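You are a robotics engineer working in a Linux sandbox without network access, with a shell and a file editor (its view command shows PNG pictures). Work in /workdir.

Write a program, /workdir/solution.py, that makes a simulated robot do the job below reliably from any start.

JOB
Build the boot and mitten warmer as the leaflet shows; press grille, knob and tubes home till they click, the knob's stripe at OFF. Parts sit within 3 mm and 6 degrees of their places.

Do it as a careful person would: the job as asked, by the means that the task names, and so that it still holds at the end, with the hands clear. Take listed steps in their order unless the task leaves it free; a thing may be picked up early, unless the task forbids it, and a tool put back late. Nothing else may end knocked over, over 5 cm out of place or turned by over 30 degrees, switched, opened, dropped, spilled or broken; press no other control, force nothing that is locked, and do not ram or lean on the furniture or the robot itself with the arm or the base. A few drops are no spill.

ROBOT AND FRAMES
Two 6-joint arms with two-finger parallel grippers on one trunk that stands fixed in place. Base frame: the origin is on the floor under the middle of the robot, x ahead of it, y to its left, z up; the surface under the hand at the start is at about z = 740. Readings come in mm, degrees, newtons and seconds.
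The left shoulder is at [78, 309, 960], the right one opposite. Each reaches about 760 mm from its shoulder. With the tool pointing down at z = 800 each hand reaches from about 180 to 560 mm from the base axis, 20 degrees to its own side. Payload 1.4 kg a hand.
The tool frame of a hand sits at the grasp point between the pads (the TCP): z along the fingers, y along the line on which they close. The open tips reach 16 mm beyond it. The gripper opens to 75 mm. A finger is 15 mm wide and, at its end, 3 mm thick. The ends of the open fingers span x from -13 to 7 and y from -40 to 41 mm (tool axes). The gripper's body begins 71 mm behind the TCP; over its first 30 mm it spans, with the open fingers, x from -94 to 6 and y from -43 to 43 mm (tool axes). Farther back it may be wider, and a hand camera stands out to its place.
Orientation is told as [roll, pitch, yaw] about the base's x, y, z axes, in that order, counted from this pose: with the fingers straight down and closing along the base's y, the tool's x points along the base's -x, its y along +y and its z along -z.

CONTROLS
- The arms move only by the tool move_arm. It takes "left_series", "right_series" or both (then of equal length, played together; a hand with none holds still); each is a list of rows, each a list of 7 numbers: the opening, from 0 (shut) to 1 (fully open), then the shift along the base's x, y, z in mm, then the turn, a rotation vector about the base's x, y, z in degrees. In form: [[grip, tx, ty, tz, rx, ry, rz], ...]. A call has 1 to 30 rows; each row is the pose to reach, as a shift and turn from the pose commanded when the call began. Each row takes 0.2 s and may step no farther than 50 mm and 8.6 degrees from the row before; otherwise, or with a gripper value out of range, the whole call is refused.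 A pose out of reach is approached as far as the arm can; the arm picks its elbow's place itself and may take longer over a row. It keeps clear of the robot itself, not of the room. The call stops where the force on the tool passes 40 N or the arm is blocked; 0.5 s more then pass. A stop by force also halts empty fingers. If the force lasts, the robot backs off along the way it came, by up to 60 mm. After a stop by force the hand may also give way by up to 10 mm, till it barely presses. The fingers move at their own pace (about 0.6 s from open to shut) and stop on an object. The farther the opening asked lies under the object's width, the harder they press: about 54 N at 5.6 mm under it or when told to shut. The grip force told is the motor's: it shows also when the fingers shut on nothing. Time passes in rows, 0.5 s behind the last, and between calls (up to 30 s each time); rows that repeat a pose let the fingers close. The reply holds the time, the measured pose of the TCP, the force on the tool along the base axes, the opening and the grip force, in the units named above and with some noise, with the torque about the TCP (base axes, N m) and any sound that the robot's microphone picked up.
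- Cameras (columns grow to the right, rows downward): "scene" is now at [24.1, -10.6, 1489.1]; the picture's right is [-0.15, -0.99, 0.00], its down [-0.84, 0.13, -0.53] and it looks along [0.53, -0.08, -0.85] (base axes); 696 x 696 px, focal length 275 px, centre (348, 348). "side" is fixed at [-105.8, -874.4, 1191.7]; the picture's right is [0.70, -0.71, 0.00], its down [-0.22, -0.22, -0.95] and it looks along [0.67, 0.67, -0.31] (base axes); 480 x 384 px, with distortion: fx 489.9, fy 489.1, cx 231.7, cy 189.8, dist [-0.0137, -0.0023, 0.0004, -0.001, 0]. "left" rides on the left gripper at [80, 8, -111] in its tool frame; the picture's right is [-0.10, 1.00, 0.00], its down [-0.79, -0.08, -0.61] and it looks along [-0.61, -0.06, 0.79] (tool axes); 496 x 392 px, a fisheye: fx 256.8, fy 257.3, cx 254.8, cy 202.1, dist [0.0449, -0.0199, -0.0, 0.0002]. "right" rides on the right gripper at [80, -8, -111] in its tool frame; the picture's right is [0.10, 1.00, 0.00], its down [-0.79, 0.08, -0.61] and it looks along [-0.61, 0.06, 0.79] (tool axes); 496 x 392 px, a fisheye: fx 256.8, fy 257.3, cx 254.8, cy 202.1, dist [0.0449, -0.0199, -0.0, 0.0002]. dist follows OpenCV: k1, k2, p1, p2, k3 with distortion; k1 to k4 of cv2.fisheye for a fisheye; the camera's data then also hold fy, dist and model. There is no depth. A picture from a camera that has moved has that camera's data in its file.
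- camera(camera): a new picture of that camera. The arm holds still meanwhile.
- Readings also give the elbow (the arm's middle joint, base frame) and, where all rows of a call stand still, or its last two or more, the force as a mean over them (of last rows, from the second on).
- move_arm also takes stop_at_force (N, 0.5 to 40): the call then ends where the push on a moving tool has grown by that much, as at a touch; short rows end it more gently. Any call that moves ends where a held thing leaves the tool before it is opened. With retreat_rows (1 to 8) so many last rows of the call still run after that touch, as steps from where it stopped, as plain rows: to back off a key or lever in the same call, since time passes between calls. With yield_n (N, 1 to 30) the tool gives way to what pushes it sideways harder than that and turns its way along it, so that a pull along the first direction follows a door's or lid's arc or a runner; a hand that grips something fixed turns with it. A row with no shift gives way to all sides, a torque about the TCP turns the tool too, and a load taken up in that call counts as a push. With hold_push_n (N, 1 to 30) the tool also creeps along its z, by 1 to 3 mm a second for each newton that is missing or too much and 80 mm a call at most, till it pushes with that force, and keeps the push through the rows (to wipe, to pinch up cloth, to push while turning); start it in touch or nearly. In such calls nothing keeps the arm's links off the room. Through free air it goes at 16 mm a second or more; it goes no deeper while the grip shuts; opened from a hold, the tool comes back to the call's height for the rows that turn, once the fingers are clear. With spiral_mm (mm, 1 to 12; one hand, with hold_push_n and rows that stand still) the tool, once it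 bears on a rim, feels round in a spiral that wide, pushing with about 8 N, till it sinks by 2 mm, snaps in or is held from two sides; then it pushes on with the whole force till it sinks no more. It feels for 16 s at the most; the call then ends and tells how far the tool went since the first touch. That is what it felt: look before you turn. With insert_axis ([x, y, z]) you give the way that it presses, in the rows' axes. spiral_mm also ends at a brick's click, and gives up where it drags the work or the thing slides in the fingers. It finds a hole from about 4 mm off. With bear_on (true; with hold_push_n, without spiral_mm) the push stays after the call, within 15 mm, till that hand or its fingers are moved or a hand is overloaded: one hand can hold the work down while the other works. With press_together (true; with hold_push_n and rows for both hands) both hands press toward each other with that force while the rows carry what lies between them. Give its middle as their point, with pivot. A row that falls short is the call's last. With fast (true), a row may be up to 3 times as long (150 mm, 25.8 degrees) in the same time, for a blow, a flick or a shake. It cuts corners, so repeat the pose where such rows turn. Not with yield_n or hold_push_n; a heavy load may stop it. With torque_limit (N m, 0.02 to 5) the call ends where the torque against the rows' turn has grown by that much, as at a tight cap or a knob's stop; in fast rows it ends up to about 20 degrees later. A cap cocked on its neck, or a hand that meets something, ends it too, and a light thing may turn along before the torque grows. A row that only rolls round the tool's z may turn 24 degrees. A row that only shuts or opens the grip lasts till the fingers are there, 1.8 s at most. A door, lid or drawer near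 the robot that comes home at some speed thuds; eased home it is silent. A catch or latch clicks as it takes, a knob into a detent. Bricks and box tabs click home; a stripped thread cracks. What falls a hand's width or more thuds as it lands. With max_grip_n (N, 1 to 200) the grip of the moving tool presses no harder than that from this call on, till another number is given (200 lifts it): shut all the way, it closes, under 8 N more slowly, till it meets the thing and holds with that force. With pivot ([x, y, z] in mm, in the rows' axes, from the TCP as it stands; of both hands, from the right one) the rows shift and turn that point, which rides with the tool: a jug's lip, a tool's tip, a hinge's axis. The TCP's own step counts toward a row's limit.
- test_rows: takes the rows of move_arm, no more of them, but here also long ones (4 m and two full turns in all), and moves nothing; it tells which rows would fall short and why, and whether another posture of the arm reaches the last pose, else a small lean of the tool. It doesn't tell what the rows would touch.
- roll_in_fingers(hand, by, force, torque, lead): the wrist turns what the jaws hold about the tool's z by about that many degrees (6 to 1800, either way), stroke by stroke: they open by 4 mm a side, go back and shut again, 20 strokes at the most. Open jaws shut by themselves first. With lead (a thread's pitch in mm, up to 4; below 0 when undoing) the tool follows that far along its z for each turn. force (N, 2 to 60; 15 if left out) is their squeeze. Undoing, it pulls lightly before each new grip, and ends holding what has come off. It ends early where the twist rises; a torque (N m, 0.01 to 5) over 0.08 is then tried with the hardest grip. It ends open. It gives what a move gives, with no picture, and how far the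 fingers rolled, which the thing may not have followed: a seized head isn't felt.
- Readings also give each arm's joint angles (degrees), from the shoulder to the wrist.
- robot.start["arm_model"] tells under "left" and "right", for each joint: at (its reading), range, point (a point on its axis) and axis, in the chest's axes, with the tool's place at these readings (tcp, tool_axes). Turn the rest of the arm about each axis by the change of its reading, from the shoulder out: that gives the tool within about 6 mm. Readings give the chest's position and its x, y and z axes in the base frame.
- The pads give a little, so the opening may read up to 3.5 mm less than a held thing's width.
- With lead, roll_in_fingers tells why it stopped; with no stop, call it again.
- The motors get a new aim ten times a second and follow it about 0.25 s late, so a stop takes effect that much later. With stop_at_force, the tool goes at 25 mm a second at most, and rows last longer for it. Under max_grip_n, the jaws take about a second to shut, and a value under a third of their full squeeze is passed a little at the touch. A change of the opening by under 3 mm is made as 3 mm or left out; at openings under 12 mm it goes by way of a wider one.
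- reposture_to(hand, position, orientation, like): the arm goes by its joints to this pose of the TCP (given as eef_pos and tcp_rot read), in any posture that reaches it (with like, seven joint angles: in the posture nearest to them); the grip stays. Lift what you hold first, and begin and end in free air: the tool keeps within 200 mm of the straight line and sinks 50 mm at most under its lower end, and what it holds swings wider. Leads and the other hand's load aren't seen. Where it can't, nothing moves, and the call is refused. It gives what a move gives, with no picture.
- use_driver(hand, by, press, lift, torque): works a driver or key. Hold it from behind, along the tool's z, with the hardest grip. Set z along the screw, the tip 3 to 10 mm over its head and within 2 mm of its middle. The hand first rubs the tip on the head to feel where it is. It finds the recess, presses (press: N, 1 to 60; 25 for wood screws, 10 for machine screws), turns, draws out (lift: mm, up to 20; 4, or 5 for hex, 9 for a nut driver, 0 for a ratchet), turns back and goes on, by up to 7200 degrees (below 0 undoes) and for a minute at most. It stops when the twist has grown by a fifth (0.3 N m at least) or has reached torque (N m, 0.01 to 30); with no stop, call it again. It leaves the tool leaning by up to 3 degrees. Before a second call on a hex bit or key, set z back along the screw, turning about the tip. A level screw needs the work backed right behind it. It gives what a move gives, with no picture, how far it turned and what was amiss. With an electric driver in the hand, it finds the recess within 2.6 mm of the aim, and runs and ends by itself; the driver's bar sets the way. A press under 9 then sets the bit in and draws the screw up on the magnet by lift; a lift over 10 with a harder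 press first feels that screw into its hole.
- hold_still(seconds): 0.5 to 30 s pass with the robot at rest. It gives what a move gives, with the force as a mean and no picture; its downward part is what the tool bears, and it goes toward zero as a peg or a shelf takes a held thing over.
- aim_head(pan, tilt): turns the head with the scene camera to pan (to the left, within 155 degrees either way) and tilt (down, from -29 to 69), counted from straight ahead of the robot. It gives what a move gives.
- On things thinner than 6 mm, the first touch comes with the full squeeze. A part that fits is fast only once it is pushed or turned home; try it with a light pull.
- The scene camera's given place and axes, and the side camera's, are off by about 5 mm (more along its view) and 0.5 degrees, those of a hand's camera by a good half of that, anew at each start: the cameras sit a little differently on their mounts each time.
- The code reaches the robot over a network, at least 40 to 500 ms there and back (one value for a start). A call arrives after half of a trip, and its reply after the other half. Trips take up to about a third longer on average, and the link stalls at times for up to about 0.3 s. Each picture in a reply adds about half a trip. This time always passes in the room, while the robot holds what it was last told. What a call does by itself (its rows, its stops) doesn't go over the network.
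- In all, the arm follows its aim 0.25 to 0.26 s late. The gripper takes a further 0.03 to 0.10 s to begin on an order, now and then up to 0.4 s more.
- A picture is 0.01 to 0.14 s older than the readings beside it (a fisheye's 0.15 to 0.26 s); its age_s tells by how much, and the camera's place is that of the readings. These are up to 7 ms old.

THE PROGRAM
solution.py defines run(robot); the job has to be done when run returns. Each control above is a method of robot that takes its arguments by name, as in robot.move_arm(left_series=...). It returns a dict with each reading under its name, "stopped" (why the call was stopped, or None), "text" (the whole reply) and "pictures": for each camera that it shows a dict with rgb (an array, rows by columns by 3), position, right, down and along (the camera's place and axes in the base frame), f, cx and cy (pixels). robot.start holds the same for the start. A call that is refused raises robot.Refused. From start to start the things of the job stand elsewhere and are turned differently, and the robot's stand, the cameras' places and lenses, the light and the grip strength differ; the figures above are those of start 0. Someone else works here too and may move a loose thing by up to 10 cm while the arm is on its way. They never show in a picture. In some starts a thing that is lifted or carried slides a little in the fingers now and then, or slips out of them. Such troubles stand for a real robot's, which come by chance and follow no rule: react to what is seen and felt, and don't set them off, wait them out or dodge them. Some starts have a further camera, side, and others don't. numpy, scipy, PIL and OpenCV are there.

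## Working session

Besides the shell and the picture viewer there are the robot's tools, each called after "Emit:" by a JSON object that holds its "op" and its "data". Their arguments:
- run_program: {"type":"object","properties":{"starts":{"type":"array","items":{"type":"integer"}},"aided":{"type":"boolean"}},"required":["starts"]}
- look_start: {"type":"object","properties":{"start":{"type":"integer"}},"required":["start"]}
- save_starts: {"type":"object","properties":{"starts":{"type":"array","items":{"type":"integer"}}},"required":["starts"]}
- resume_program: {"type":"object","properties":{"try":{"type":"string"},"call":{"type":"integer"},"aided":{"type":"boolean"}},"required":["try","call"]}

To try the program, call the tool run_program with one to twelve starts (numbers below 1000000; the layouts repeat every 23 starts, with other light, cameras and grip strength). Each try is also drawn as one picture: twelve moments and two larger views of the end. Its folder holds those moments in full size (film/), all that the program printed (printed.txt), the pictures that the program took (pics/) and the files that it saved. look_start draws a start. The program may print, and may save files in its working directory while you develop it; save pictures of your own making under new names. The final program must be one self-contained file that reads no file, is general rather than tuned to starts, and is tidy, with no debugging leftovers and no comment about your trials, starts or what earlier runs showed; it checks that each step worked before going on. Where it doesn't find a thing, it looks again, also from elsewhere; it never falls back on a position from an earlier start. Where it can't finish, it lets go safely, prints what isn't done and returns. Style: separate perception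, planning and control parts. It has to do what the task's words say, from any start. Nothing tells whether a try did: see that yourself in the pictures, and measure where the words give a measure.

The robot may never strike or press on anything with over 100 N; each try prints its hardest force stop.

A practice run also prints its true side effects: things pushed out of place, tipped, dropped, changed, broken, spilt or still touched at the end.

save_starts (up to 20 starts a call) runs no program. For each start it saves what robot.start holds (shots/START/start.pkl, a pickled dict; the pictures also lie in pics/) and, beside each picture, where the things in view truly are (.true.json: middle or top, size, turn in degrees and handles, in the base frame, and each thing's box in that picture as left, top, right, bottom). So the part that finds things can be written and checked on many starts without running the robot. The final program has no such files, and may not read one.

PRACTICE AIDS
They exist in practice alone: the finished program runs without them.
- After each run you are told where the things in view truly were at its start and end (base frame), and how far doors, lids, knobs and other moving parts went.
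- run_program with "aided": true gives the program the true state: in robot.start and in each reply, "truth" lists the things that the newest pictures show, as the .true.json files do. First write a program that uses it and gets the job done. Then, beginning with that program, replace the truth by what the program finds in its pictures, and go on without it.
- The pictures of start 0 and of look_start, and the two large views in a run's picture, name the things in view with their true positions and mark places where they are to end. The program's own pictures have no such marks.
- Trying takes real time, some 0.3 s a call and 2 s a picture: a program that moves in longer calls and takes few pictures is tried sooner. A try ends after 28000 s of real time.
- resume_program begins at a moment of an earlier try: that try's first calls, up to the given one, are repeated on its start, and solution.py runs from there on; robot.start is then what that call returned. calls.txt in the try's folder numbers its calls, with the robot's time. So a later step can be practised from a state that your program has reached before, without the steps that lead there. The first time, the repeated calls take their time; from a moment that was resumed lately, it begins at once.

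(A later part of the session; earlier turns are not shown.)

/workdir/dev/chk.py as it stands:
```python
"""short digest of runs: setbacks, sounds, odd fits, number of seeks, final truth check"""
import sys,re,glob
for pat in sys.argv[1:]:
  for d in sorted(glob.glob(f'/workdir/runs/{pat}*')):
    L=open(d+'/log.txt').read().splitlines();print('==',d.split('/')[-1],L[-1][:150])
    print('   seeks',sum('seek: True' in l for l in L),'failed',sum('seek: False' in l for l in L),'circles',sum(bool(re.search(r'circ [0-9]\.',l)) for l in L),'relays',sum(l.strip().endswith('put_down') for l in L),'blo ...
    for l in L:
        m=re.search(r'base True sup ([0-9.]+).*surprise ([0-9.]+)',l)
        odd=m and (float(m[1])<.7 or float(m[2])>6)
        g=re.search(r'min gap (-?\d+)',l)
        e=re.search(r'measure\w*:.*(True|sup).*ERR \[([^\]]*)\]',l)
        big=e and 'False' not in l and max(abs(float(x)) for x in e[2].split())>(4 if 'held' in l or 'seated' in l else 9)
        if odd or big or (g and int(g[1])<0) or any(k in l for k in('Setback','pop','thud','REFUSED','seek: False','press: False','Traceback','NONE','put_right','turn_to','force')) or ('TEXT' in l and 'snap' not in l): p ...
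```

Emit:
{"op": "run_program", "data": {"starts": [308,310,313,316,319,320,322,324,326,327], "aided": true}}

```text
start 308: the program ran to its end; ended at 1543 s after 698 calls; force stops 0; side effects: none; picture: runs/037_start308/film.png
truly, at the start (base frame, mm): blower base middle [547.0, -76.0, 773.0], turned -93.0 degrees; fan impeller middle [408.0, -107.0, 753.0], turned -18.0 degrees; charcoal cartridge middle [722.0, -227.0, 760.0], turned -108.0 degrees; charcoal cartridge middle [450.0, -487.0, 760.0], turned -6.0 degrees; boot nozzle middle [474.0, -382.0, 774.0], turned -150.0 degrees; mitten nozzle middle [453.0, -292.0, 779.0], turned 48.0 degrees; mitten nozzle middle [386.0, -396.0, 779.0], turned -75.0 degrees; boot nozzle middle [794.0, -370.0, 774.0], turned 26.0 degrees; long air tube middle [495.0, 311.0, 756.0], turned 23.0 degrees; short air tube middle [538.0, 194.0, 763.0], turned -74.0 degrees; short air tube middle [513.0, 132.0, 756.0], turned 54.0 degrees; long air tube middle [617.0, 302.0, 768.0], turned 63.0 degrees; fan grille middle [411.0, 195.0, 750.0], turned -44.0 degrees; timer knob middle [460.0, -540.0, 749.0], turned 45.0 degrees; tube board middle [600.0, 245.0, 753.0], turned -94.0 degrees
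truly, at the end (base frame, mm): blower base middle [547.0, -76.0, 773.0], turned -93.0 degrees; fan impeller middle [518.0, 21.0, 788.0], turned 71.0 degrees; charcoal cartridge middle [513.0, -55.0, 795.0], turned -180.0 degrees; charcoal cartridge middle [511.0, -110.0, 795.0], turned 108.0 degrees; boot nozzle middle [580.0, -189.0, 927.0], turned -160.0 degrees; mitten nozzle middle [583.0, -115.0, 886.0], turned 97.0 degrees; mitten nozzle middle [586.0, -41.0, 886.0], turned -100.0 degrees; boot nozzle middle [590.0, 33.0, 927.0], turned 102.0 degrees; long air tube middle [590.0, 33.0, 843.0], turned -33.0 degrees; short air tube middle [583.0, -115.0, 820.0], turned 124.0 degrees; short air tube middle [587.0, -41.0, 820.0], turned 68.0 degrees; long air tube middle [579.0, -189.0, 843.0], turned -143.0 degrees; fan grille middle [518.0, 21.0, 799.0], turned 155.0 degrees; timer knob middle [508.0, -179.0, 805.0], turned -92.0 degrees
[177 383s] AFRESH
[495 1100s] Setback: the mitten nozzle cannot be reached.
[498 1104s] Setback: the mitten nozzle cannot be reached.
[501 1108s] Setback: the mitten nozzle cannot be reached.
[512 1131s] Setback: the fingers did not close on the mitten nozzle.
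[518 1142s] Setback: the mitten nozzle cannot be reached.
[521 1146s] Setback: the mitten nozzle cannot be reached.
[698 1543s] UNDONE [] real 2011s cpu 130s pics 150

start 310: the program ran to its end; ended at 1063 s after 573 calls; force stops 0; side effects: none; picture: runs/037_start310/film.png
truly, at the start (base frame, mm): blower base middle [664.0, -9.0, 773.0], turned 107.0 degrees; fan impeller middle [426.0, 179.0, 753.0], turned 24.0 degrees; charcoal cartridge middle [384.0, 83.0, 760.0], turned 28.0 degrees; charcoal cartridge middle [476.0, -115.0, 760.0], turned -79.0 degrees; boot nozzle middle [462.0, -262.0, 774.0], turned -73.0 degrees; mitten nozzle middle [409.0, -325.0, 779.0], turned 85.0 degrees; mitten nozzle middle [436.0, -408.0, 779.0], turned -37.0 degrees; boot nozzle middle [707.0, -360.0, 774.0], turned -130.0 degrees; long air tube middle [654.0, 551.0, 756.0], turned -45.0 degrees; short air tube middle [549.0, 324.0, 756.0], turned 24.0 degrees; short air tube middle [509.0, 198.0, 756.0], turned 7.0 degrees; long air tube middle [571.0, 421.0, 756.0], turned -158.0 degrees; fan grille middle [449.0, 315.0, 750.0], turned 70.0 degrees; timer knob middle [526.0, -402.0, 749.0], turned 161.0 degrees; nozzle rack middle [600.0, -320.0, 749.0], turned -90.0 degrees
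truly, at the end (base frame, mm): blower base middle [664.0, -9.0, 773.0], turned 107.0 degrees; fan impeller middle [725.0, -90.0, 788.0], turned 7.0 degrees; charcoal cartridge middle [686.0, 35.0, 795.0], turned -50.0 degrees; charcoal cartridge middle [703.0, -18.0, 795.0], turned -17.0 degrees; boot nozzle middle [462.0, -262.0, 774.0], turned -73.0 degrees; mitten nozzle middle [388.0, 153.0, 779.0], turned 114.0 degrees; mitten nozzle middle [436.0, -408.0, 779.0], turned -37.0 degrees; boot nozzle middle [400.0, 285.0, 774.0], turned -76.0 degrees; long air tube middle [654.0, 551.0, 756.0], turned -45.0 degrees; short air tube middle [808.0, -181.0, 756.0], turned 35.0 degrees; short air tube middle [639.0, -56.0, 820.0], turned 79.0 degrees; long air tube middle [504.0, 190.0, 756.0], turned -30.0 degrees; fan grille middle [725.0, -90.0, 799.0], turned 57.0 degrees; timer knob middle [665.0, 101.0, 805.0], turned 109.0 degrees
[207 405s] AFRESH
[501 977s] Setback: the short tube is not where it was.
[518 1006s] Setback: the short tube cannot be reached.
[521 1009s] Setback: the short tube cannot be reached.
[524 1012s] Setback: the short tube cannot be reached.
[527 1014s] Setback: the short tube cannot be reached.
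[530 1017s] Setback: the short tube cannot be reached.
[533 1020s] Setback: the short tube cannot be reached.
[536 1022s] Setback: the short tube cannot be reached.
[539 1025s] Setback: the short tube cannot be reached.
[542 1027s] Setback: the short tube cannot be reached.
[545 1030s] Setback: the short tube cannot be reached.
[548 1032s] Setback: the short tube cannot be reached.
[551 1035s] Setback: the short tube cannot be reached.
[554 1037s] Setback: the short tube cannot be reached.
[557 1040s] Setback: the short tube cannot be reached.
[560 1042s] Setback: the short tube cannot be reached.
[563 1045s] Setback: the short tube cannot be reached.
[572 1057s] Setback: the short tube cannot be reached.
[572 1057s] Setback: no place to look from.
[572 1057s] Setback: no place to look from.
[573 1063s] UNDONE ['short tube', 'mitten nozzle', 'mitten nozzle', 'long tube', 'long tube', 'boot nozzle', 'boot nozzle'] real 1507s cpu 140s pics 134

start 313: the program ran to its end; ended at 1368 s after 687 calls; force stops 0; side effects: none; picture: runs/037_start313/film.png
truly, at the start (base frame, mm): blower base middle [571.0, 48.0, 773.0], turned -90.0 degrees; fan impeller middle [438.0, 192.0, 753.0], turned -47.0 degrees; charcoal cartridge middle [411.0, -88.0, 760.0], turned 42.0 degrees; charcoal cartridge middle [502.0, -209.0, 760.0], turned 144.0 degrees; boot nozzle middle [630.0, -445.0, 774.0], turned 133.0 degrees; mitten nozzle middle [503.0, -412.0, 779.0], turned 150.0 degrees; mitten nozzle middle [704.0, -67.0, 779.0], turned -90.0 degrees; boot nozzle middle [471.0, -273.0, 774.0], turned -96.0 degrees; long air tube middle [690.0, 483.0, 765.0], turned -38.0 degrees; short air tube middle [473.0, 403.0, 756.0], turned -169.0 degrees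; short air tube middle [503.0, 347.0, 756.0], turned 127.0 degrees; long air tube middle [495.0, 471.0, 756.0], turned 16.0 degrees; fan grille middle [393.0, 461.0, 750.0], turned 14.0 degrees; timer knob middle [677.0, -149.0, 749.0], turned -50.0 degrees; nozzle rack middle [600.0, -270.0, 749.0], turned -90.0 degrees; tube board middle [661.0, 344.0, 753.0], turned -108.0 degrees
truly, at the end (base frame, mm): blower base middle [543.0, 60.0, 773.0], turned -91.0 degrees; fan impeller middle [511.0, 155.0, 788.0], turned 169.0 degrees; charcoal cartridge middle [509.0, 81.0, 795.0], turned -63.0 degrees; charcoal cartridge middle [508.0, 24.0, 795.0], turned 68.0 degrees; boot nozzle middle [583.0, 170.0, 927.0], turned 134.0 degrees; mitten nozzle middle [580.0, 22.0, 886.0], turned -129.0 degrees; mitten nozzle middle [581.0, 96.0, 886.0], turned -28.0 degrees; boot nozzle middle [579.0, -52.0, 927.0], turned -60.0 degrees; long air tube middle [579.0, -52.0, 843.0], turned 179.0 degrees; short air tube middle [582.0, 96.0, 820.0], turned -1.0 degrees; short air tube middle [581.0, 22.0, 820.0], turned 52.0 degrees; long air tube middle [583.0, 170.0, 843.0], turned 6.0 degrees; fan grille middle [511.0, 155.0, 799.0], turned -34.0 degrees; timer knob middle [507.0, -44.0, 805.0], turned -91.0 degrees
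[189 366s] AFRESH
[687 1368s] UNDONE [] real 1877s cpu 175s pics 149

start 316: the program ran to its end; ended at 817 s after 384 calls; force stops 0; side effects: none; picture: runs/037_start316/film.png
truly, at the start (base frame, mm): blower base middle [557.0, 111.0, 773.0], turned -101.0 degrees; fan impeller middle [394.0, 283.0, 753.0], turned -105.0 degrees; charcoal cartridge middle [382.0, 70.0, 760.0], turned -137.0 degrees; charcoal cartridge middle [415.0, 187.0, 760.0], turned 165.0 degrees; boot nozzle middle [417.0, -262.0, 774.0], turned -165.0 degrees; mitten nozzle middle [369.0, -28.0, 779.0], turned -158.0 degrees; mitten nozzle middle [393.0, -187.0, 779.0], turned -98.0 degrees; boot nozzle middle [627.0, -255.0, 774.0], turned -27.0 degrees; long air tube middle [656.0, 506.0, 756.0], turned -51.0 degrees; short air tube middle [490.0, 393.0, 763.0], turned -116.0 degrees; short air tube middle [639.0, 336.0, 756.0], turned 69.0 degrees; long air tube middle [416.0, 429.0, 756.0], turned 110.0 degrees; fan grille middle [379.0, 492.0, 750.0], turned 127.0 degrees; timer knob middle [471.0, -352.0, 749.0], turned -69.0 degrees; tube board middle [550.0, 420.0, 753.0], turned -90.0 degrees; nozzle rack middle [550.0, -220.0, 749.0], turned -90.0 degrees
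truly, at the end (base frame, mm): blower base middle [557.0, 111.0, 773.0], turned -100.0 degrees; fan impeller middle [541.0, 211.0, 788.0], turned 81.0 degrees; charcoal cartridge middle [516.0, 81.0, 795.0], turned 179.0 degrees; charcoal cartridge middle [527.0, 137.0, 795.0], turned 11.0 degrees; boot nozzle middle [436.0, -397.0, 774.0], turned -125.0 degrees; mitten nozzle middle [369.0, -28.0, 779.0], turned -158.0 degrees; mitten nozzle middle [393.0, -187.0, 779.0], turned -98.0 degrees; boot nozzle middle [459.0, -50.0, 774.0], turned 41.0 degrees; long air tube middle [501.0, 555.0, 756.0], turned -22.0 degrees; short air tube middle [601.0, 141.0, 820.0], turned 5.0 degrees; short air tube middle [926.0, 462.0, 756.0], turned -5.0 degrees; long air tube middle [464.0, 520.0, 781.0], turned 42.0 degrees; fan grille middle [541.0, 211.0, 799.0], turned -71.0 degrees; timer knob middle [504.0, 14.0, 805.0], turned -101.0 degrees; tube board middle [550.0, 420.0, 753.0], turned -90.0 degrees
[189 394s] AFRESH
[383 812s] Setback: the short tube cannot be reached.
[383 812s] Setback: no place to look from.
[383 812s] Setback: no place to look from.
[383 812s] Setback: no place to look from.
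[383 812s] Setback: no place to look from.
[383 812s] Setback: no place to look from.
[383 812s] Setback: no place to look from.
[383 812s] Setback: no place to look from.
[383 812s] Setback: no place to look from.
[383 812s] Setback: no place to look from.
[383 812s] Setback: no place to look from.
[383 812s] Setback: no place to look from.
[383 812s] Setback: no place to look from.
[383 812s] Setback: no place to look from.
[383 812s] Setback: no place to look from.
[383 812s] Setback: no place to look from.
[383 812s] Setback: no place to look from.
[383 812s] Setback: no place to look from.
[383 812s] Setback: no place to look from.
[383 812s] Setback: no place to look from.
[384 817s] UNDONE ['short tube', 'mitten nozzle', 'mitten nozzle', 'long tube', 'long tube', 'boot nozzle', 'boot nozzle'] real 1098s cpu 83s pics 85

start 319: the program ran to its end; ended at 877 s after 402 calls; force stops 0; side effects: none; picture: runs/037_start319/film.png
truly, at the start (base frame, mm): blower base middle [510.0, 100.0, 773.0], turned -90.0 degrees; fan impeller middle [638.0, 263.0, 753.0], turned -79.0 degrees; charcoal cartridge middle [362.0, 144.0, 760.0], turned -23.0 degrees; charcoal cartridge middle [631.0, 20.0, 760.0], turned -127.0 degrees; boot nozzle middle [736.0, -209.0, 774.0], turned -6.0 degrees; mitten nozzle middle [386.0, -355.0, 779.0], turned 118.0 degrees; mitten nozzle middle [418.0, -103.0, 779.0], turned 168.0 degrees; boot nozzle middle [675.0, -277.0, 774.0], turned 175.0 degrees; long air tube middle [446.0, 496.0, 763.0], turned -80.0 degrees; short air tube middle [491.0, 412.0, 763.0], turned -77.0 degrees; short air tube middle [680.0, 384.0, 756.0], turned 141.0 degrees; long air tube middle [629.0, 465.0, 756.0], turned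 -13.0 degrees; fan grille middle [384.0, 372.0, 750.0], turned 103.0 degrees; timer knob middle [396.0, -276.0, 749.0], turned 8.0 degrees; nozzle rack middle [550.0, -220.0, 749.0], turned -90.0 degrees; tube board middle [541.0, 465.0, 753.0], turned -74.0 degrees
truly, at the end (base frame, mm): blower base middle [510.0, 100.0, 773.0], turned -90.0 degrees; fan impeller middle [476.0, 195.0, 788.0], turned -34.0 degrees; charcoal cartridge middle [476.0, 120.0, 795.0], turned -176.0 degrees; charcoal cartridge middle [475.0, 64.0, 795.0], turned -136.0 degrees; boot nozzle middle [736.0, -209.0, 774.0], turned -6.0 degrees; mitten nozzle middle [386.0, -355.0, 779.0], turned 118.0 degrees; mitten nozzle middle [350.0, -334.0, 779.0], turned 113.0 degrees; boot nozzle middle [468.0, -86.0, 774.0], turned -157.0 degrees; long air tube middle [640.0, 398.0, 787.0], turned 28.0 degrees; short air tube middle [548.0, 63.0, 820.0], turned 71.0 degrees; short air tube middle [680.0, 384.0, 756.0], turned 141.0 degrees; long air tube middle [653.0, 459.0, 756.0], turned -14.0 degrees; fan grille middle [476.0, 195.0, 799.0], turned 76.0 degrees; timer knob middle [476.0, -5.0, 805.0], turned -91.0 degrees; tube board middle [541.0, 465.0, 753.0], turned -74.0 degrees
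[180 396s] AFRESH
[400 867s] Setback: no place to look from.
[401 869s] Setback: no place to look from.
[401 869s] Setback: no place to look from.
[401 869s] Setback: no place to look from.
[401 869s] Setback: no place to look from.
[401 869s] Setback: no place to look from.
[401 869s] Setback: no place to look from.
[401 869s] Setback: no place to look from.
[401 869s] Setback: no place to look from.
[401 869s] Setback: no place to look from.
[401 869s] Setback: no place to look from.
[401 869s] Setback: no place to look from.
[401 869s] Setback: no place to look from.
[401 869s] Setback: no place to look from.
[401 869s] Setback: no place to look from.
[401 869s] Setback: no place to look from.
[401 869s] Setback: no place to look from.
[401 869s] Setback: no place to look from.
[401 869s] Setback: no place to look from.
[401 869s] Setback: no place to look from.
[402 877s] UNDONE ['short tube', 'mitten nozzle', 'mitten nozzle', 'long tube', 'long tube', 'boot nozzle', 'boot nozzle'] real 1137s cpu 92s pics 86

start 320: the program ran to its end; ended at 1195 s after 583 calls; force stops 0; side effects: none; picture: runs/037_start320/film.png
truly, at the start (base frame, mm): blower base middle [468.0, 27.0, 773.0], turned -89.0 degrees; fan impeller middle [366.0, 245.0, 753.0], turned 126.0 degrees; charcoal cartridge middle [408.0, -286.0, 760.0], turned 120.0 degrees; charcoal cartridge middle [368.0, -208.0, 760.0], turned 153.0 degrees; boot nozzle middle [511.0, -431.0, 774.0], turned 22.0 degrees; mitten nozzle middle [458.0, -214.0, 779.0], turned 103.0 degrees; mitten nozzle middle [633.0, -355.0, 779.0], turned 157.0 degrees; boot nozzle middle [411.0, -456.0, 774.0], turned -68.0 degrees; long air tube middle [385.0, 457.0, 756.0], turned -180.0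 degrees; short air tube middle [498.0, 268.0, 762.0], turned 48.0 degrees; short air tube middle [627.0, 210.0, 762.0], turned -132.0 degrees; long air tube middle [709.0, 363.0, 756.0], turned -17.0 degrees; fan grille middle [366.0, 358.0, 750.0], turned 93.0 degrees; timer knob middle [578.0, -476.0, 749.0], turned 158.0 degrees; nozzle rack middle [550.0, -270.0, 749.0], turned -90.0 degrees; tube board middle [569.0, 341.0, 753.0], turned -93.0 degrees
truly, at the end (base frame, mm): blower base middle [468.0, 27.0, 773.0], turned -89.0 degrees; fan impeller middle [433.0, 122.0, 788.0], turned -40.0 degrees; charcoal cartridge middle [433.0, 46.0, 795.0], turned 56.0 degrees; charcoal cartridge middle [434.0, -9.0, 795.0], turned -179.0 degrees; boot nozzle middle [505.0, 139.0, 927.0], turned 14.0 degrees; mitten nozzle middle [507.0, -9.0, 886.0], turned 171.0 degrees; mitten nozzle middle [505.0, 65.0, 886.0], turned -112.0 degrees; boot nozzle middle [508.0, -83.0, 927.0], turned 23.0 degrees; long air tube middle [504.0, 139.0, 843.0], turned 15.0 degrees; short air tube middle [505.0, 65.0, 820.0], turned 27.0 degrees; short air tube middle [506.0, -9.0, 820.0], turned -64.0 degrees; long air tube middle [507.0, -83.0, 843.0], turned 79.0 degrees; fan grille middle [432.0, 122.0, 799.0], turned 123.0 degrees; timer knob middle [435.0, -78.0, 805.0], turned -88.0 degrees
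[173 345s] AFRESH
[583 1195s] UNDONE [] real 1659s cpu 134s pics 127

start 322: the program ran to its end; ended at 1260 s after 621 calls; force stops 0; side effects: none; picture: runs/037_start322/film.png
truly, at the start (base frame, mm): blower base middle [537.0, -80.0, 773.0], turned -90.0 degrees; fan impeller middle [357.0, -56.0, 753.0], turned -165.0 degrees; charcoal cartridge middle [405.0, -191.0, 760.0], turned -70.0 degrees; charcoal cartridge middle [385.0, -381.0, 760.0], turned -78.0 degrees; boot nozzle middle [626.0, -543.0, 774.0], turned 49.0 degrees; mitten nozzle middle [348.0, -170.0, 779.0], turned 169.0 degrees; mitten nozzle middle [363.0, -309.0, 779.0], turned -132.0 degrees; boot nozzle middle [656.0, -292.0, 774.0], turned 177.0 degrees; long air tube middle [454.0, 302.0, 756.0], turned 141.0 degrees; short air tube middle [499.0, 181.0, 756.0], turned 0.0 degrees; short air tube middle [616.0, 149.0, 762.0], turned -134.0 degrees; long air tube middle [624.0, 281.0, 763.0], turned -64.0 degrees; fan grille middle [373.0, 263.0, 750.0], turned 155.0 degrees; timer knob middle [422.0, -127.0, 749.0], turned 101.0 degrees; tube board middle [552.0, 275.0, 753.0], turned -89.0 degrees; nozzle rack middle [550.0, -370.0, 749.0], turned -90.0 degrees
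truly, at the end (base frame, mm): blower base middle [537.0, -80.0, 773.0], turned -90.0 degrees; fan impeller middle [503.0, 15.0, 788.0], turned -130.0 degrees; charcoal cartridge middle [503.0, -116.0, 795.0], turned 88.0 degrees; charcoal cartridge middle [503.0, -60.0, 795.0], turned -54.0 degrees; boot nozzle middle [575.0, 31.0, 927.0], turned 132.0 degrees; mitten nozzle middle [575.0, -117.0, 886.0], turned -5.0 degrees; mitten nozzle middle [575.0, -43.0, 886.0], turned -84.0 degrees; boot nozzle middle [576.0, -191.0, 927.0], turned 148.0 degrees; long air tube middle [575.0, 31.0, 843.0], turned 50.0 degrees; short air tube middle [575.0, -43.0, 820.0], turned 51.0 degrees; short air tube middle [575.0, -117.0, 820.0], turned 129.0 degrees; long air tube middle [575.0, -191.0, 843.0], turned -177.0 degrees; fan grille middle [503.0, 15.0, 799.0], turned -32.0 degrees; timer knob middle [503.0, -185.0, 805.0], turned -90.0 degrees
[190 383s] AFRESH
[621 1260s] UNDONE [] real 1739s cpu 130s pics 135

start 324: the program ran to its end; ended at 1219 s after 632 calls; force stops 0; side effects: none; picture: runs/037_start324/film.png
truly, at the start (base frame, mm): blower base middle [504.0, -13.0, 773.0], turned 168.0 degrees; fan impeller middle [439.0, 158.0, 753.0], turned -172.0 degrees; charcoal cartridge middle [359.0, -154.0, 760.0], turned -6.0 degrees; charcoal cartridge middle [282.0, -91.0, 760.0], turned -115.0 degrees; boot nozzle middle [671.0, -284.0, 774.0], turned 39.0 degrees; mitten nozzle middle [366.0, -315.0, 779.0], turned -125.0 degrees; mitten nozzle middle [588.0, -373.0, 779.0], turned -121.0 degrees; boot nozzle middle [350.0, -244.0, 774.0], turned -83.0 degrees; long air tube middle [581.0, 445.0, 765.0], turned -124.0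 degrees; short air tube middle [473.0, 408.0, 768.0], turned 100.0 degrees; short air tube middle [401.0, 256.0, 756.0], turned -167.0 degrees; long air tube middle [592.0, 381.0, 762.0], turned -102.0 degrees; fan grille middle [357.0, 253.0, 750.0], turned 88.0 degrees; timer knob middle [415.0, -246.0, 749.0], turned 47.0 degrees; nozzle rack middle [500.0, -270.0, 749.0], turned -90.0 degrees; tube board middle [502.0, 412.0, 753.0], turned -116.0 degrees
truly, at the end (base frame, mm): blower base middle [503.0, -13.0, 773.0], turned 168.0 degrees; fan impeller middle [604.0, 1.0, 788.0], turned -173.0 degrees; charcoal cartridge middle [530.0, 16.0, 795.0], turned 15.0 degrees; charcoal cartridge middle [475.0, 28.0, 795.0], turned -38.0 degrees; boot nozzle middle [605.0, -73.0, 927.0], turned 35.0 degrees; mitten nozzle middle [459.0, -42.0, 886.0], turned 30.0 degrees; mitten nozzle middle [532.0, -58.0, 886.0], turned -41.0 degrees; boot nozzle middle [387.0, -27.0, 927.0], turned -117.0 degrees; long air tube middle [604.0, -73.0, 843.0], turned -80.0 degrees; short air tube middle [532.0, -58.0, 820.0], turned 36.0 degrees; short air tube middle [459.0, -42.0, 820.0], turned 123.0 degrees; long air tube middle [387.0, -27.0, 843.0], turned -21.0 degrees; fan grille middle [603.0, 0.0, 799.0], turned -85.0 degrees; timer knob middle [408.0, 42.0, 805.0], turned 168.0 degrees; tube board middle [502.0, 411.0, 753.0], turned -115.0 degrees
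[174 324s] AFRESH
[598 1141s] Setback: the knob is not at OFF.
[609 1168s] Setback: the knob is not at OFF.
[632 1219s] UNDONE [] real 1707s cpu 128s pics 138

start 326: the program ran to its end; ended at 2162 s after 867 calls; force stops 0; side effects: md long0 on the floor; picture: runs/037_start326/film.png
truly, at the start (base frame, mm): blower base middle [462.0, 7.0, 773.0], turned -180.0 degrees; fan impeller middle [487.0, 168.0, 753.0], turned 16.0 degrees; charcoal cartridge middle [390.0, -241.0, 760.0], turned 68.0 degrees; charcoal cartridge middle [376.0, -386.0, 760.0], turned 98.0 degrees; boot nozzle middle [506.0, -213.0, 780.0], turned 27.0 degrees; mitten nozzle middle [276.0, -208.0, 779.0], turned -160.0 degrees; mitten nozzle middle [531.0, -135.0, 779.0], turned 103.0 degrees; boot nozzle middle [334.0, -137.0, 774.0], turned 4.0 degrees; long air tube middle [479.0, 507.0, 756.0], turned -19.0 degrees; short air tube middle [569.0, 303.0, 762.0], turned 25.0 degrees; short air tube middle [420.0, 319.0, 756.0], turned 135.0 degrees; long air tube middle [506.0, 412.0, 768.0], turned 96.0 degrees; fan grille middle [329.0, 333.0, 750.0], turned 178.0 degrees; timer knob middle [378.0, -438.0, 749.0], turned 88.0 degrees; nozzle rack middle [503.0, -312.0, 749.0], turned -92.0 degrees; tube board middle [519.0, 352.0, 753.0], turned -108.0 degrees
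truly, at the end (base frame, mm): blower base middle [462.0, 7.0, 773.0], turned -180.0 degrees; fan impeller middle [558.0, 41.0, 788.0], turned 39.0 degrees; charcoal cartridge middle [426.0, 40.0, 795.0], turned -52.0 degrees; charcoal cartridge middle [482.0, 41.0, 795.0], turned -145.0 degrees; boot nozzle middle [506.0, -213.0, 780.0], turned 27.0 degrees; mitten nozzle middle [426.0, -32.0, 886.0], turned 79.0 degrees; mitten nozzle middle [500.0, -31.0, 886.0], turned 142.0 degrees; boot nozzle middle [334.0, -137.0, 774.0], turned 4.0 degrees; long air tube middle [152.0, 450.0, 16.0], turned -61.0 degrees; short air tube middle [426.0, -32.0, 820.0], turned 33.0 degrees; short air tube middle [500.0, -31.0, 820.0], turned 37.0 degrees; long air tube middle [352.0, -32.0, 843.0], turned -170.0 degrees; fan grille middle [557.0, 41.0, 799.0], turned -23.0 degrees; timer knob middle [357.0, 40.0, 805.0], turned 180.0 degrees; tube board middle [519.0, 352.0, 753.0], turned -108.0 degrees; nozzle rack middle [503.0, -312.0, 749.0], turned -92.0 degrees
[193 379s] AFRESH
[558 1112s] Setback: the long tube is not where it was.
[564 1122s] Setback: the long tube is not where it was.
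[569 1130s] Setback: the long tube is not where it was.
[614 1230s] Setback: the long tube is not where it was.
[635 1268s] Setback: the long tube is not as expected.
[655 1305s] Setback: the long tube is not as expected.
[675 1366s] Setback: the long tube is not as expected.
[686 1407s] Setback: the long tube is not where it was.
[729 1508s] Setback: the long tube is not where it was.
[752 1578s] Setback: the long tube is not as expected.
[769 1633s] Setback: the long tube is not where it was.
[792 1702s] Setback: the long tube is not as expected.
[806 1755s] Setback: the long tube is not as expected.
[813 1801s] Setback: the long tube is not as expected.
[821 1852s] Setback: the long tube lies otherwise than planned.
[828 1901s] Setback: the long tube is not as expected.
[836 1954s] Setback: the long tube is not as expected.
[844 2011s] Setback: the long tube is not as expected.
[853 2075s] Setback: the long tube lies otherwise than planned.
[865 2158s] Setback: the long tube is not as expected.
[867 2162s] UNDONE ['long tube', 'boot nozzle', 'boot nozzle'] real 2936s cpu 668s pics 214

start 327: the program ran to its end; ended at 1164 s after 620 calls; force stops 0; side effects: none; picture: runs/037_start327/film.png
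truly, at the start (base frame, mm): blower base middle [541.0, -23.0, 773.0], turned -89.0 degrees; fan impeller middle [369.0, 67.0, 753.0], turned 130.0 degrees; charcoal cartridge middle [687.0, -408.0, 760.0], turned 20.0 degrees; charcoal cartridge middle [427.0, -430.0, 760.0], turned 15.0 degrees; boot nozzle middle [652.0, -321.0, 774.0], turned -60.0 degrees; mitten nozzle middle [408.0, -146.0, 779.0], turned 52.0 degrees; mitten nozzle middle [425.0, -537.0, 779.0], turned -114.0 degrees; boot nozzle middle [419.0, -369.0, 774.0], turned 106.0 degrees; long air tube middle [563.0, 499.0, 756.0], turned -87.0 degrees; short air tube middle [407.0, 278.0, 756.0], turned -136.0 degrees; short air tube middle [578.0, 192.0, 768.0], turned -15.0 degrees; long air tube middle [595.0, 324.0, 765.0], turned 119.0 degrees; fan grille middle [407.0, 346.0, 750.0], turned -17.0 degrees; timer knob middle [511.0, -512.0, 749.0], turned -10.0 degrees; tube board middle [544.0, 298.0, 753.0], turned -89.0 degrees; nozzle rack middle [550.0, -320.0, 749.0], turned -90.0 degrees
truly, at the end (base frame, mm): blower base middle [511.0, -29.0, 773.0], turned -86.0 degrees; fan impeller middle [471.0, 63.0, 788.0], turned 118.0 degrees; charcoal cartridge middle [477.0, -12.0, 795.0], turned 106.0 degrees; charcoal cartridge middle [480.0, -68.0, 795.0], turned 72.0 degrees; boot nozzle middle [423.0, 195.0, 774.0], turned -9.0 degrees; mitten nozzle middle [552.0, -63.0, 886.0], turned 33.0 degrees; mitten nozzle middle [546.0, 10.0, 886.0], turned -72.0 degrees; boot nozzle middle [478.0, -271.0, 774.0], turned 163.0 degrees; long air tube middle [790.0, 470.0, 756.0], turned -140.0 degrees; short air tube middle [547.0, 10.0, 820.0], turned -19.0 degrees; short air tube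 middle [552.0, -63.0, 820.0], turned -23.0 degrees; long air tube middle [542.0, 84.0, 843.0], turned 83.0 degrees; fan grille middle [471.0, 63.0, 799.0], turned 102.0 degrees; timer knob middle [485.0, -136.0, 805.0], turned -86.0 degrees
[194 374s] AFRESH
[557 1099s] Setback: the fingers did not close on the long tube.
[565 1119s] Setback: the long tube cannot be reached.
[568 1121s] Setback: the long tube cannot be reached.
[571 1124s] Setback: the long tube cannot be reached.
[574 1126s] Setback: the long tube cannot be reached.
[577 1128s] Setback: the long tube cannot be reached.
[580 1131s] Setback: the long tube cannot be reached.
[583 1133s] Setback: the long tube cannot be reached.
[586 1136s] Setback: the long tube cannot be reached.
[589 1138s] Setback: the long tube cannot be reached.
[592 1140s] Setback: the long tube cannot be reached.
[595 1142s] Setback: the long tube cannot be reached.
[598 1145s] Setback: the long tube cannot be reached.
[601 1147s] Setback: the long tube cannot be reached.
[604 1149s] Setback: the long tube cannot be reached.
[607 1152s] Setback: the long tube cannot be reached.
[610 1154s] Setback: the long tube cannot be reached.
[613 1156s] Setback: the long tube cannot be reached.
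[616 1158s] Setback: the long tube cannot be reached.
[619 1161s] Setback: the long tube cannot be reached.
[620 1164s] UNDONE ['long tube', 'boot nozzle', 'boot nozzle'] real 1599s cpu 165s pics 142
```

```bash
cd /workdir && ls && ls runs | tail -20 && python dev/chk.py 037 | head -150
```

```text
build.py
cal.pkl
cal2.pkl
cases
dev
montage.py
old
pics
runs
shots
solution.py
src
start0
t1.py
t10.py
t11.py
t12.py
t2.py
t3.py
t4.py
t5.py
t6.py
t7.py
t8.py
t9.py
view
036_start203
036_start204
036_start205
036_start206
036_start207
036_start208
036_start209
036_start210
036_start211
036_start212
037_start308
037_start310
037_start313
037_start316
037_start319
037_start320
037_start322
037_start324
037_start326
037_start327
== 037_start308 [698  1543] UNDONE [] real 2011s cpu 130s pics 150
   seeks 13 failed 1 circles 5 relays 11 blocked 0
   [ 53   122]  measure_held: sup 0.85 vis 0.61 moved 0.8mm 0.3d at [ 5.2 -0.3 17.2] ax -29.8 0.3 ERR [ 4.3 -0.4 -2.2] tilt est 0 true 1 
   [155   337]  measure_held: sup 0.65 vis 0.63 moved 1.2mm 0.9d at [-58.   -0.9  23.4] ax 75.9 0.8 ERR [1.1 0.3 4.9] tilt est 89 true 93 
   [173   376] TEXT move_arm stopped in row 6 (left hand): the held thing left the tool; the commanded pose is now the measured one None
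   [435   971]   seek: False 
   [495  1100] Setback: the mitten nozzle cannot be reached.
   [498  1104] Setback: the mitten nozzle cannot be reached.
   [501  1108] Setback: the mitten nozzle cannot be reached.
   [504  1111]  route: right 52 min gap -12 
   [512  1131] Setback: the fingers did not close on the mitten nozzle.
   [514  1134]  route: right 49 min gap -1 
   [518  1142] Setback: the mitten nozzle cannot be reached.
   [521  1146] Setback: the mitten nozzle cannot be reached.
   [524  1149]  route: right 46 min gap -10 
== 037_start310 [573  1063] UNDONE ['short tube', 'mitten nozzle', 'mitten nozzle', 'long tube', 'long tube', 'boot nozzle', 'boot nozzle'] real 1507s cpu 140s pics 1
   seeks 6 failed 0 circles 5 relays 11 blocked 1
   [ 40    76]  measure_held: sup 0.99 vis 0.60 moved 1.3mm 1.5d at [ 3.1 -0.1 18.9] ax -18.6 0.1 ERR [ 6.8 -2.4  0.2] tilt est 1 true 3 
   [181   344] measure: short tube True sup 0.39 vis 0.63 moved 41.0mm 11.6d [ 515.3 -181.   780.7] lean 98 ERR [-29.1   6.4  24.7] tilt est 82 true 90 
   [406   772]  measure_held: sup 0.91 vis 0.71 moved 1.1mm 1.6d at [12.1  0.1 17.6] ax -54.2 -0.4 ERR [ 5.3  1.5 -0.1] tilt est 2 true 1 
   [463   901]   route: right 50 min gap -21 
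   [501   977] Setback: the short tube is not where it was.
   [518  1006]   measure: short tube True sup 0.27 vis 0.74 moved 4.3mm 12.7d [ 876.8 -223.   758.6] lean 99 ERR [ 73.1 -53.2   2.6] tilt est 81 true 90 
   [518  1006] Setback: the short tube cannot be reached.
   [521  1009]  measure: short tube True sup 0.47 vis 0.72 moved 5.6mm 10.8d [ 880.6 -221.7  755.8] lean 90 ERR [ 76.9 -51.9  -0.2] tilt est 90 true 90 
   [521  1009] Setback: the short tube cannot be reached.
   [524  1012]  measure: short tube True sup 0.24 vis 0.79 moved 9.1mm 22.2d [ 882.7 -219.8  760.1] lean 106 ERR [ 79.  -50.    4.1] tilt est 74 true 90 
   [524  1012] Setback: the short tube cannot be reached.
   [527  1014]  measure: short tube True sup 0.39 vis 0.82 moved 11.0mm 19.9d [ 883.1 -218.6  759.9] lean 73 ERR [ 79.4 -48.9   3.9] tilt est 73 true 90 
   [527  1014] Setback: the short tube cannot be reached.
   [530  1017]  measure: short tube True sup 0.49 vis 0.79 moved 6.0mm 18.6d [ 881.  -220.9  761.5] lean 73 ERR [ 77.3 -51.1   5.5] tilt est 73 true 90 
   [530  1017] Setback: the short tube cannot be reached.
   [533  1020]  measure: short tube True sup 0.35 vis 0.61 moved 12.5mm 23.1d [ 885.  -218.6  759.4] lean 71 ERR [ 81.3 -48.8   3.4] tilt est 71 true 90 
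   [533  1020] Setback: the short tube cannot be reached.
   [536  1022]  measure: short tube True sup 0.31 vis 0.64 moved 10.6mm 23.2d [ 884.4 -218.4  759.9] lean 70 ERR [ 80.7 -48.6   3.9] tilt est 70 true 90 
   [536  1022] Setback: the short tube cannot be reached.
   [539  1025]  measure: short tube True sup 0.30 vis 0.57 moved 9.2mm 20.7d [ 885.1 -216.9  760.2] lean 73 ERR [ 81.5 -47.    4.2] tilt est 73 true 90 
   [539  1025] Setback: the short tube cannot be reached.
   [542  1027]  measure: short tube True sup 0.38 vis 0.56 moved 9.7mm 20.9d [ 883.9 -216.5  760.6] lean 72 ERR [ 80.3 -46.7   4.6] tilt est 72 true 90 
   [542  1027] Setback: the short tube cannot be reached.
   [545  1030]  measure: short tube True sup 0.26 vis 0.47 moved 10.0mm 21.2d [ 882.4 -218.2  762.2] lean 74 ERR [ 78.8 -48.3   6.2] tilt est 74 true 90 
   [545  1030] Setback: the short tube cannot be reached.
   [548  1032]  measure: short tube True sup 0.41 vis 0.56 moved 7.1mm 18.1d [ 881.8 -218.8  761.6] lean 74 ERR [ 78.2 -48.9   5.6] tilt est 74 true 90 
   [548  1032] Setback: the short tube cannot be reached.
   [551  1035]  measure: short tube True sup 0.45 vis 0.76 moved 6.2mm 18.8d [ 880.5 -221.6  761.5] lean 74 ERR [ 76.9 -51.6   5.5] tilt est 74 true 90 
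   [551  1035] Setback: the short tube cannot be reached.
   [554  1037]  measure: short tube True sup 0.33 vis 0.78 moved 6.3mm 17.3d [ 880.  -221.4  762. ] lean 74 ERR [ 76.3 -51.4   6. ] tilt est 74 true 90 
   [554  1037] Setback: the short tube cannot be reached.
   [557  1040]  measure: short tube True sup 0.34 vis 0.71 moved 14.0mm 23.1d [ 881.8 -221.2  760.5] lean 72 ERR [ 78.1 -51.2   4.5] tilt est 72 true 90 
   [557  1040] Setback: the short tube cannot be reached.
   [560  1042]  measure: short tube True sup 0.45 vis 0.59 moved 10.4mm 22.0d [ 880.  -222.2  761.5] lean 72 ERR [ 76.4 -52.3   5.5] tilt est 72 true 90 
   [560  1042] Setback: the short tube cannot be reached.
   [563  1045]  measure: short tube True sup 0.08 vis 0.07 moved 10.2mm 20.9d [ 898.4 -214.2  754.5] lean 69 ERR [ 94.8 -44.4  -1.5] tilt est 69 true 90 
   [563  1045] Setback: the short tube cannot be reached.
   [572  1057]   measure: short tube True sup 0.58 vis 0.27 moved 14.1mm 3.9d [ 930.5 -218.2  756.1] lean 90 ERR [126.9 -48.6   0.1] tilt est 90 true 90 
   [572  1057] Setback: the short tube cannot be reached.
   [572  1057] Setback: no place to look from.
   [572  1057] Setback: no place to look from.
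== 037_start313 [687  1368] UNDONE [] real 1877s cpu 175s pics 149
   seeks 13 failed 0 circles 3 relays 12 blocked 0
   [138   268] route: left 36 min gap -9 
   [154   297] measure_held: sup 0.94 vis 0.69 moved 3.3mm 1.5d at [-22.8  -0.8  24.5] ax -124.7 -1.0 ERR [-0.2  4.7  1.2] tilt est 88 true 90 
   [209   412]  route: left 25 min gap -3 
   [301   578]  measure: short tube True sup 0.87 vis 0.45 moved 6.6mm 11.9d [ 501.2 -114.3  755.8] lean 90 ERR [-3.2  4.8 -9.2] tilt est 90 true 76 
   [327   630]  route: left 48 min gap -1 
   [339   656]   measure_held: sup 0.92 vis 0.78 moved 1.0mm 1.8d at [14.2 -0.1 22.7] ax -58.4 0.4 ERR [0.7 4.1 1.3] tilt est 1 true 1 
   [454   891]   route: right 94 min gap -4 
   [468   929]  route: right 59 min gap -1 
== 037_start316 [384   817] UNDONE ['short tube', 'mitten nozzle', 'mitten nozzle', 'long tube', 'long tube', 'boot nozzle', 'boot nozzle'] real 1098s cpu 83s pics 85
   seeks 6 failed 0 circles 3 relays 7 blocked 0
   [ 34    78]  measure_held: sup 0.84 vis 0.56 moved 0.9mm 1.6d at [ 0.9 -0.5  9.3] ax -13.6 -0.2 ERR [-5.1 -1.8  2.5] tilt est 0 true 2 
   [ 51   115] measure_held: sup 0.97 vis 0.58 moved 1.2mm 0.5d at [-1.3 -0.1 13.8] ax 0.4 0.0 ERR [-4.2 -0.8  1.4] tilt est 1 true 0 yaw err -0.2 
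   [176   368] measure_held: sup 0.83 vis 0.77 moved 3.9mm 1.5d at [-3.1  0.1  7.8] ax 61.4 -0.3 ERR [ 4.8 -1.7 -0. ] tilt est 90 true 91 
   [179   374]  measure_held: sup 0.87 vis 0.77 moved 0.5mm 0.4d at [-2.9 -0.2  8.1] ax 61.8 -0.0 ERR [ 5.2  4.2 -0.5] tilt est 90 true 92 
   [233   489]  measure: long tube True sup 0.70 vis 0.87 moved 5.4mm 5.3d [479.7 514.2 763.1] lean 95 ERR [ 17.5  -4.1 -17.9] tilt est 85 true 112 
   [355   749]  measure: long tube True sup 0.56 vis 0.46 moved 7.6mm 4.3d [476.3 532.5 762.6] lean 96 ERR [ 15.1  15.6 -18.4] tilt est 84 true 112 
   [383   812] Setback: the short tube cannot be reached.
   [383   812] Setback: no place to look from.
   [383   812] Setback: no place to look from.
   [383   812] Setback: no place to look from.
   [383   812] Setback: no place to look from.
   [383   812] Setback: no place to look from.
   [383   812] Setback: no place to look from.
   [383   812] Setback: no place to look from.
   [383   812] Setback: no place to look from.
   [383   812] Setback: no place to look from.
   [383   812] Setback: no place to look from.
   [383   812] Setback: no place to look from.
   [383   812] Setback: no place to look from.
   [383   812] Setback: no place to look from.
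   [383   812] Setback: no place to look from.
   [383   812] Setback: no place to look from.
   [383   812] Setback: no place to look from.
   [383   812] Setback: no place to look from.
   [383   812] Setback: no place to look from.
   [383   812] Setback: no place to look from.
== 037_start319 [402   877] UNDONE ['short tube', 'mitten nozzle', 'mitten nozzle', 'long tube', 'long tube', 'boot nozzle', 'boot nozzle'] real 1137s cpu 92s pics 86
   seeks 6 failed 1 circles 6 relays 7 blocked 0
   [177   388] scramble trouble Setback('the long tube is not as expected')
   [199   445]  measure: long tube True sup 0.69 vis 0.54 moved 22.9mm 2.7d [653.4 412.4 769.8] lean 92 ERR [ 13.9   8.9 -17.2] tilt est 88 true 90 
   [258   564]   look: right base True sup 0.51 vis 0.91 moved 16.6mm 0.9d surprise 6.6 
   [261   568]   look: right base True sup 0.96 vis 0.86 moved 10.6mm 0.6d surprise 8.1 
   [275   593]  measure_held: sup 0.86 vis 0.77 moved 5.3mm 2.7d at [ 1.  -4.5 21.6] ax -2.2 1.2 ERR [-6.4  6.6 -3.4] tilt est 3 true 0 yaw err -0.6 
   [279   601]   look: right base True sup 0.99 vis 0.44 moved 10.1mm 0.4d surprise 6.9 
   [314   682]   seek: False 
   [400   867] Setback: no place to look from.
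   [401   869] Setback: no place to look from.
   [401   869] Setback: no place to look from.
   [401   869] Setback: no place to look from.
   [401   869] Setback: no place to look from.
   [401   869] Setback: no place to look from.
   [401   869] Setback: no place to look from.
   [401   869] Setback: no place to look from.
   [401   869] Setback: no place to look from.
   [401   869] Setback: no place to look from.
   [401   869] Setback: no place to look from.
   [401   869] Setback: no place to look from.
   [401   869] Setback: no place to look from.
   [401   869] Setback: no place to look from.
   [401   869] Setback: no place to look from.
   [401   869] Setback: no place to look from.
   [401   869] Setback: no place to look from.
   [401   869] Setback: no place to look from.
   [401   869] Setback: no place to look from.
   [401   869] Setback: no place to look from.
== 037_start320 [583  1195] UNDONE [] real 1659s cpu 134s pics 127
   seeks 13 failed 0 circles 5 relays 7 blocked 0
   [ 30    70] measure_held: sup 1.00 vis 0.58 moved 1.6mm 1.8d at [ 2.   0.2 19.3] ax -18.3 -0.1 ERR [ 4.2 -0.  -2.7] tilt est 2 true 1 
   [ 77   164] measure: long tube True sup 0.77 vis 0.89 moved 4.1mm 1.0d [391.5 423.9 755.9] lean 90 ERR [  0.9 -29.1  -0.1] tilt est 90 true 90 
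   [146   289] scramble trouble Setback('the short tube is not as expected')
   [279   558] put_right 
   [288   573]  turn_to_off 
== 037_start322 [621  1260] UNDONE [] real 1739s cpu 130s pics 135
   seeks 13 failed 1 circles 5 relays 9 blocked 0
   [225   447]  measure_held: sup 0.95 vis 0.68 moved 0.8mm 1.4d at [-2.8 -0.3 16.9] ax 13.6 0.3 ERR [-0.6  0.3  4.4] tilt est 2 true 1 
   [432   884]   seek: False 
== 037_start324 [632  1219] UNDONE [] real 1707s cpu 128s pics 138
   seeks 13 failed 0 circles 6 relays 8 blocked 0
   [ 78   145] measure: cartridge True sup 0.56 vis 0.78 moved 10.3mm 2.7d [ 247.2 -112.7  753.8] lean 88 ERR [-30.1 -15.4  -6.2] tilt est 88 true 0 
   [ 90   167]  measure_held: sup 0.47 vis 0.61 moved 0.6mm 1.0d at [ 2.5 -0.2 19.6] ax -14.2 0.4 ERR [ 3.  -4.5 -1. ] tilt est 1 true 3 
   [119   220] measure: long tube True sup 0.77 vis 0.57 moved 5.9mm 1.8d [575.  377.7 763. ] lean 91 ERR [-15.    4.8   1. ] tilt est 89 true 85 
   [144   259] measure: long tube True sup 0.56 vis 0.96 moved 7.7mm 5.2d [576.  375.4 765. ] lean 91 ERR [-14.    2.5   3. ] tilt est 89 true 85 
   [148   268] scramble trouble Setback('the long tube lies otherwise than planned')
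   [161   299] measure_held: sup 0.91 vis 0.82 moved 0.7mm 0.3d at [-0.5  0.3  9. ] ax 42.3 0.2 ERR [-2.3  4.3  2.6] tilt est 81 true 81 
   [172   318] measure: short tube True sup 0.87 vis 1.00 moved 0.2mm 0.0d [424.8 537.4 755.8] lean 90 ERR [  3.9 -50.3  -0.2] tilt est 90 true 90 
   [279   518] put_right 
   [323   605]  measure_held: sup 0.99 vis 0.71 moved 2.4mm 2.2d at [ 8.1  0.4 24.4] ax -27.8 -0.1 ERR [ 1.9 -4.2 -1.4] tilt est 3 true 0 
   [598  1141] Setback: the knob is not at OFF.
   [598  1141] put_right 
   [609  1168] Setback: the knob is not at OFF.Traceback (most recent call last):
  File "/workdir/dev/chk.py", line 13, in <module>
    if odd or big or (g and int(g[1])<0) or any(k in l for k in('Setback','pop','thud','REFUSED','seek: False','press: False','Traceback','NONE','put_right','turn_to','force')) or ('TEXT' in l and 'snap' not in l): print('  ',l[:190])
                                                                                                                                                                                                                       ~~~~~^^^^^^^^^^^^^^
BrokenPipeError: [Errno 32] Broken pipe
```

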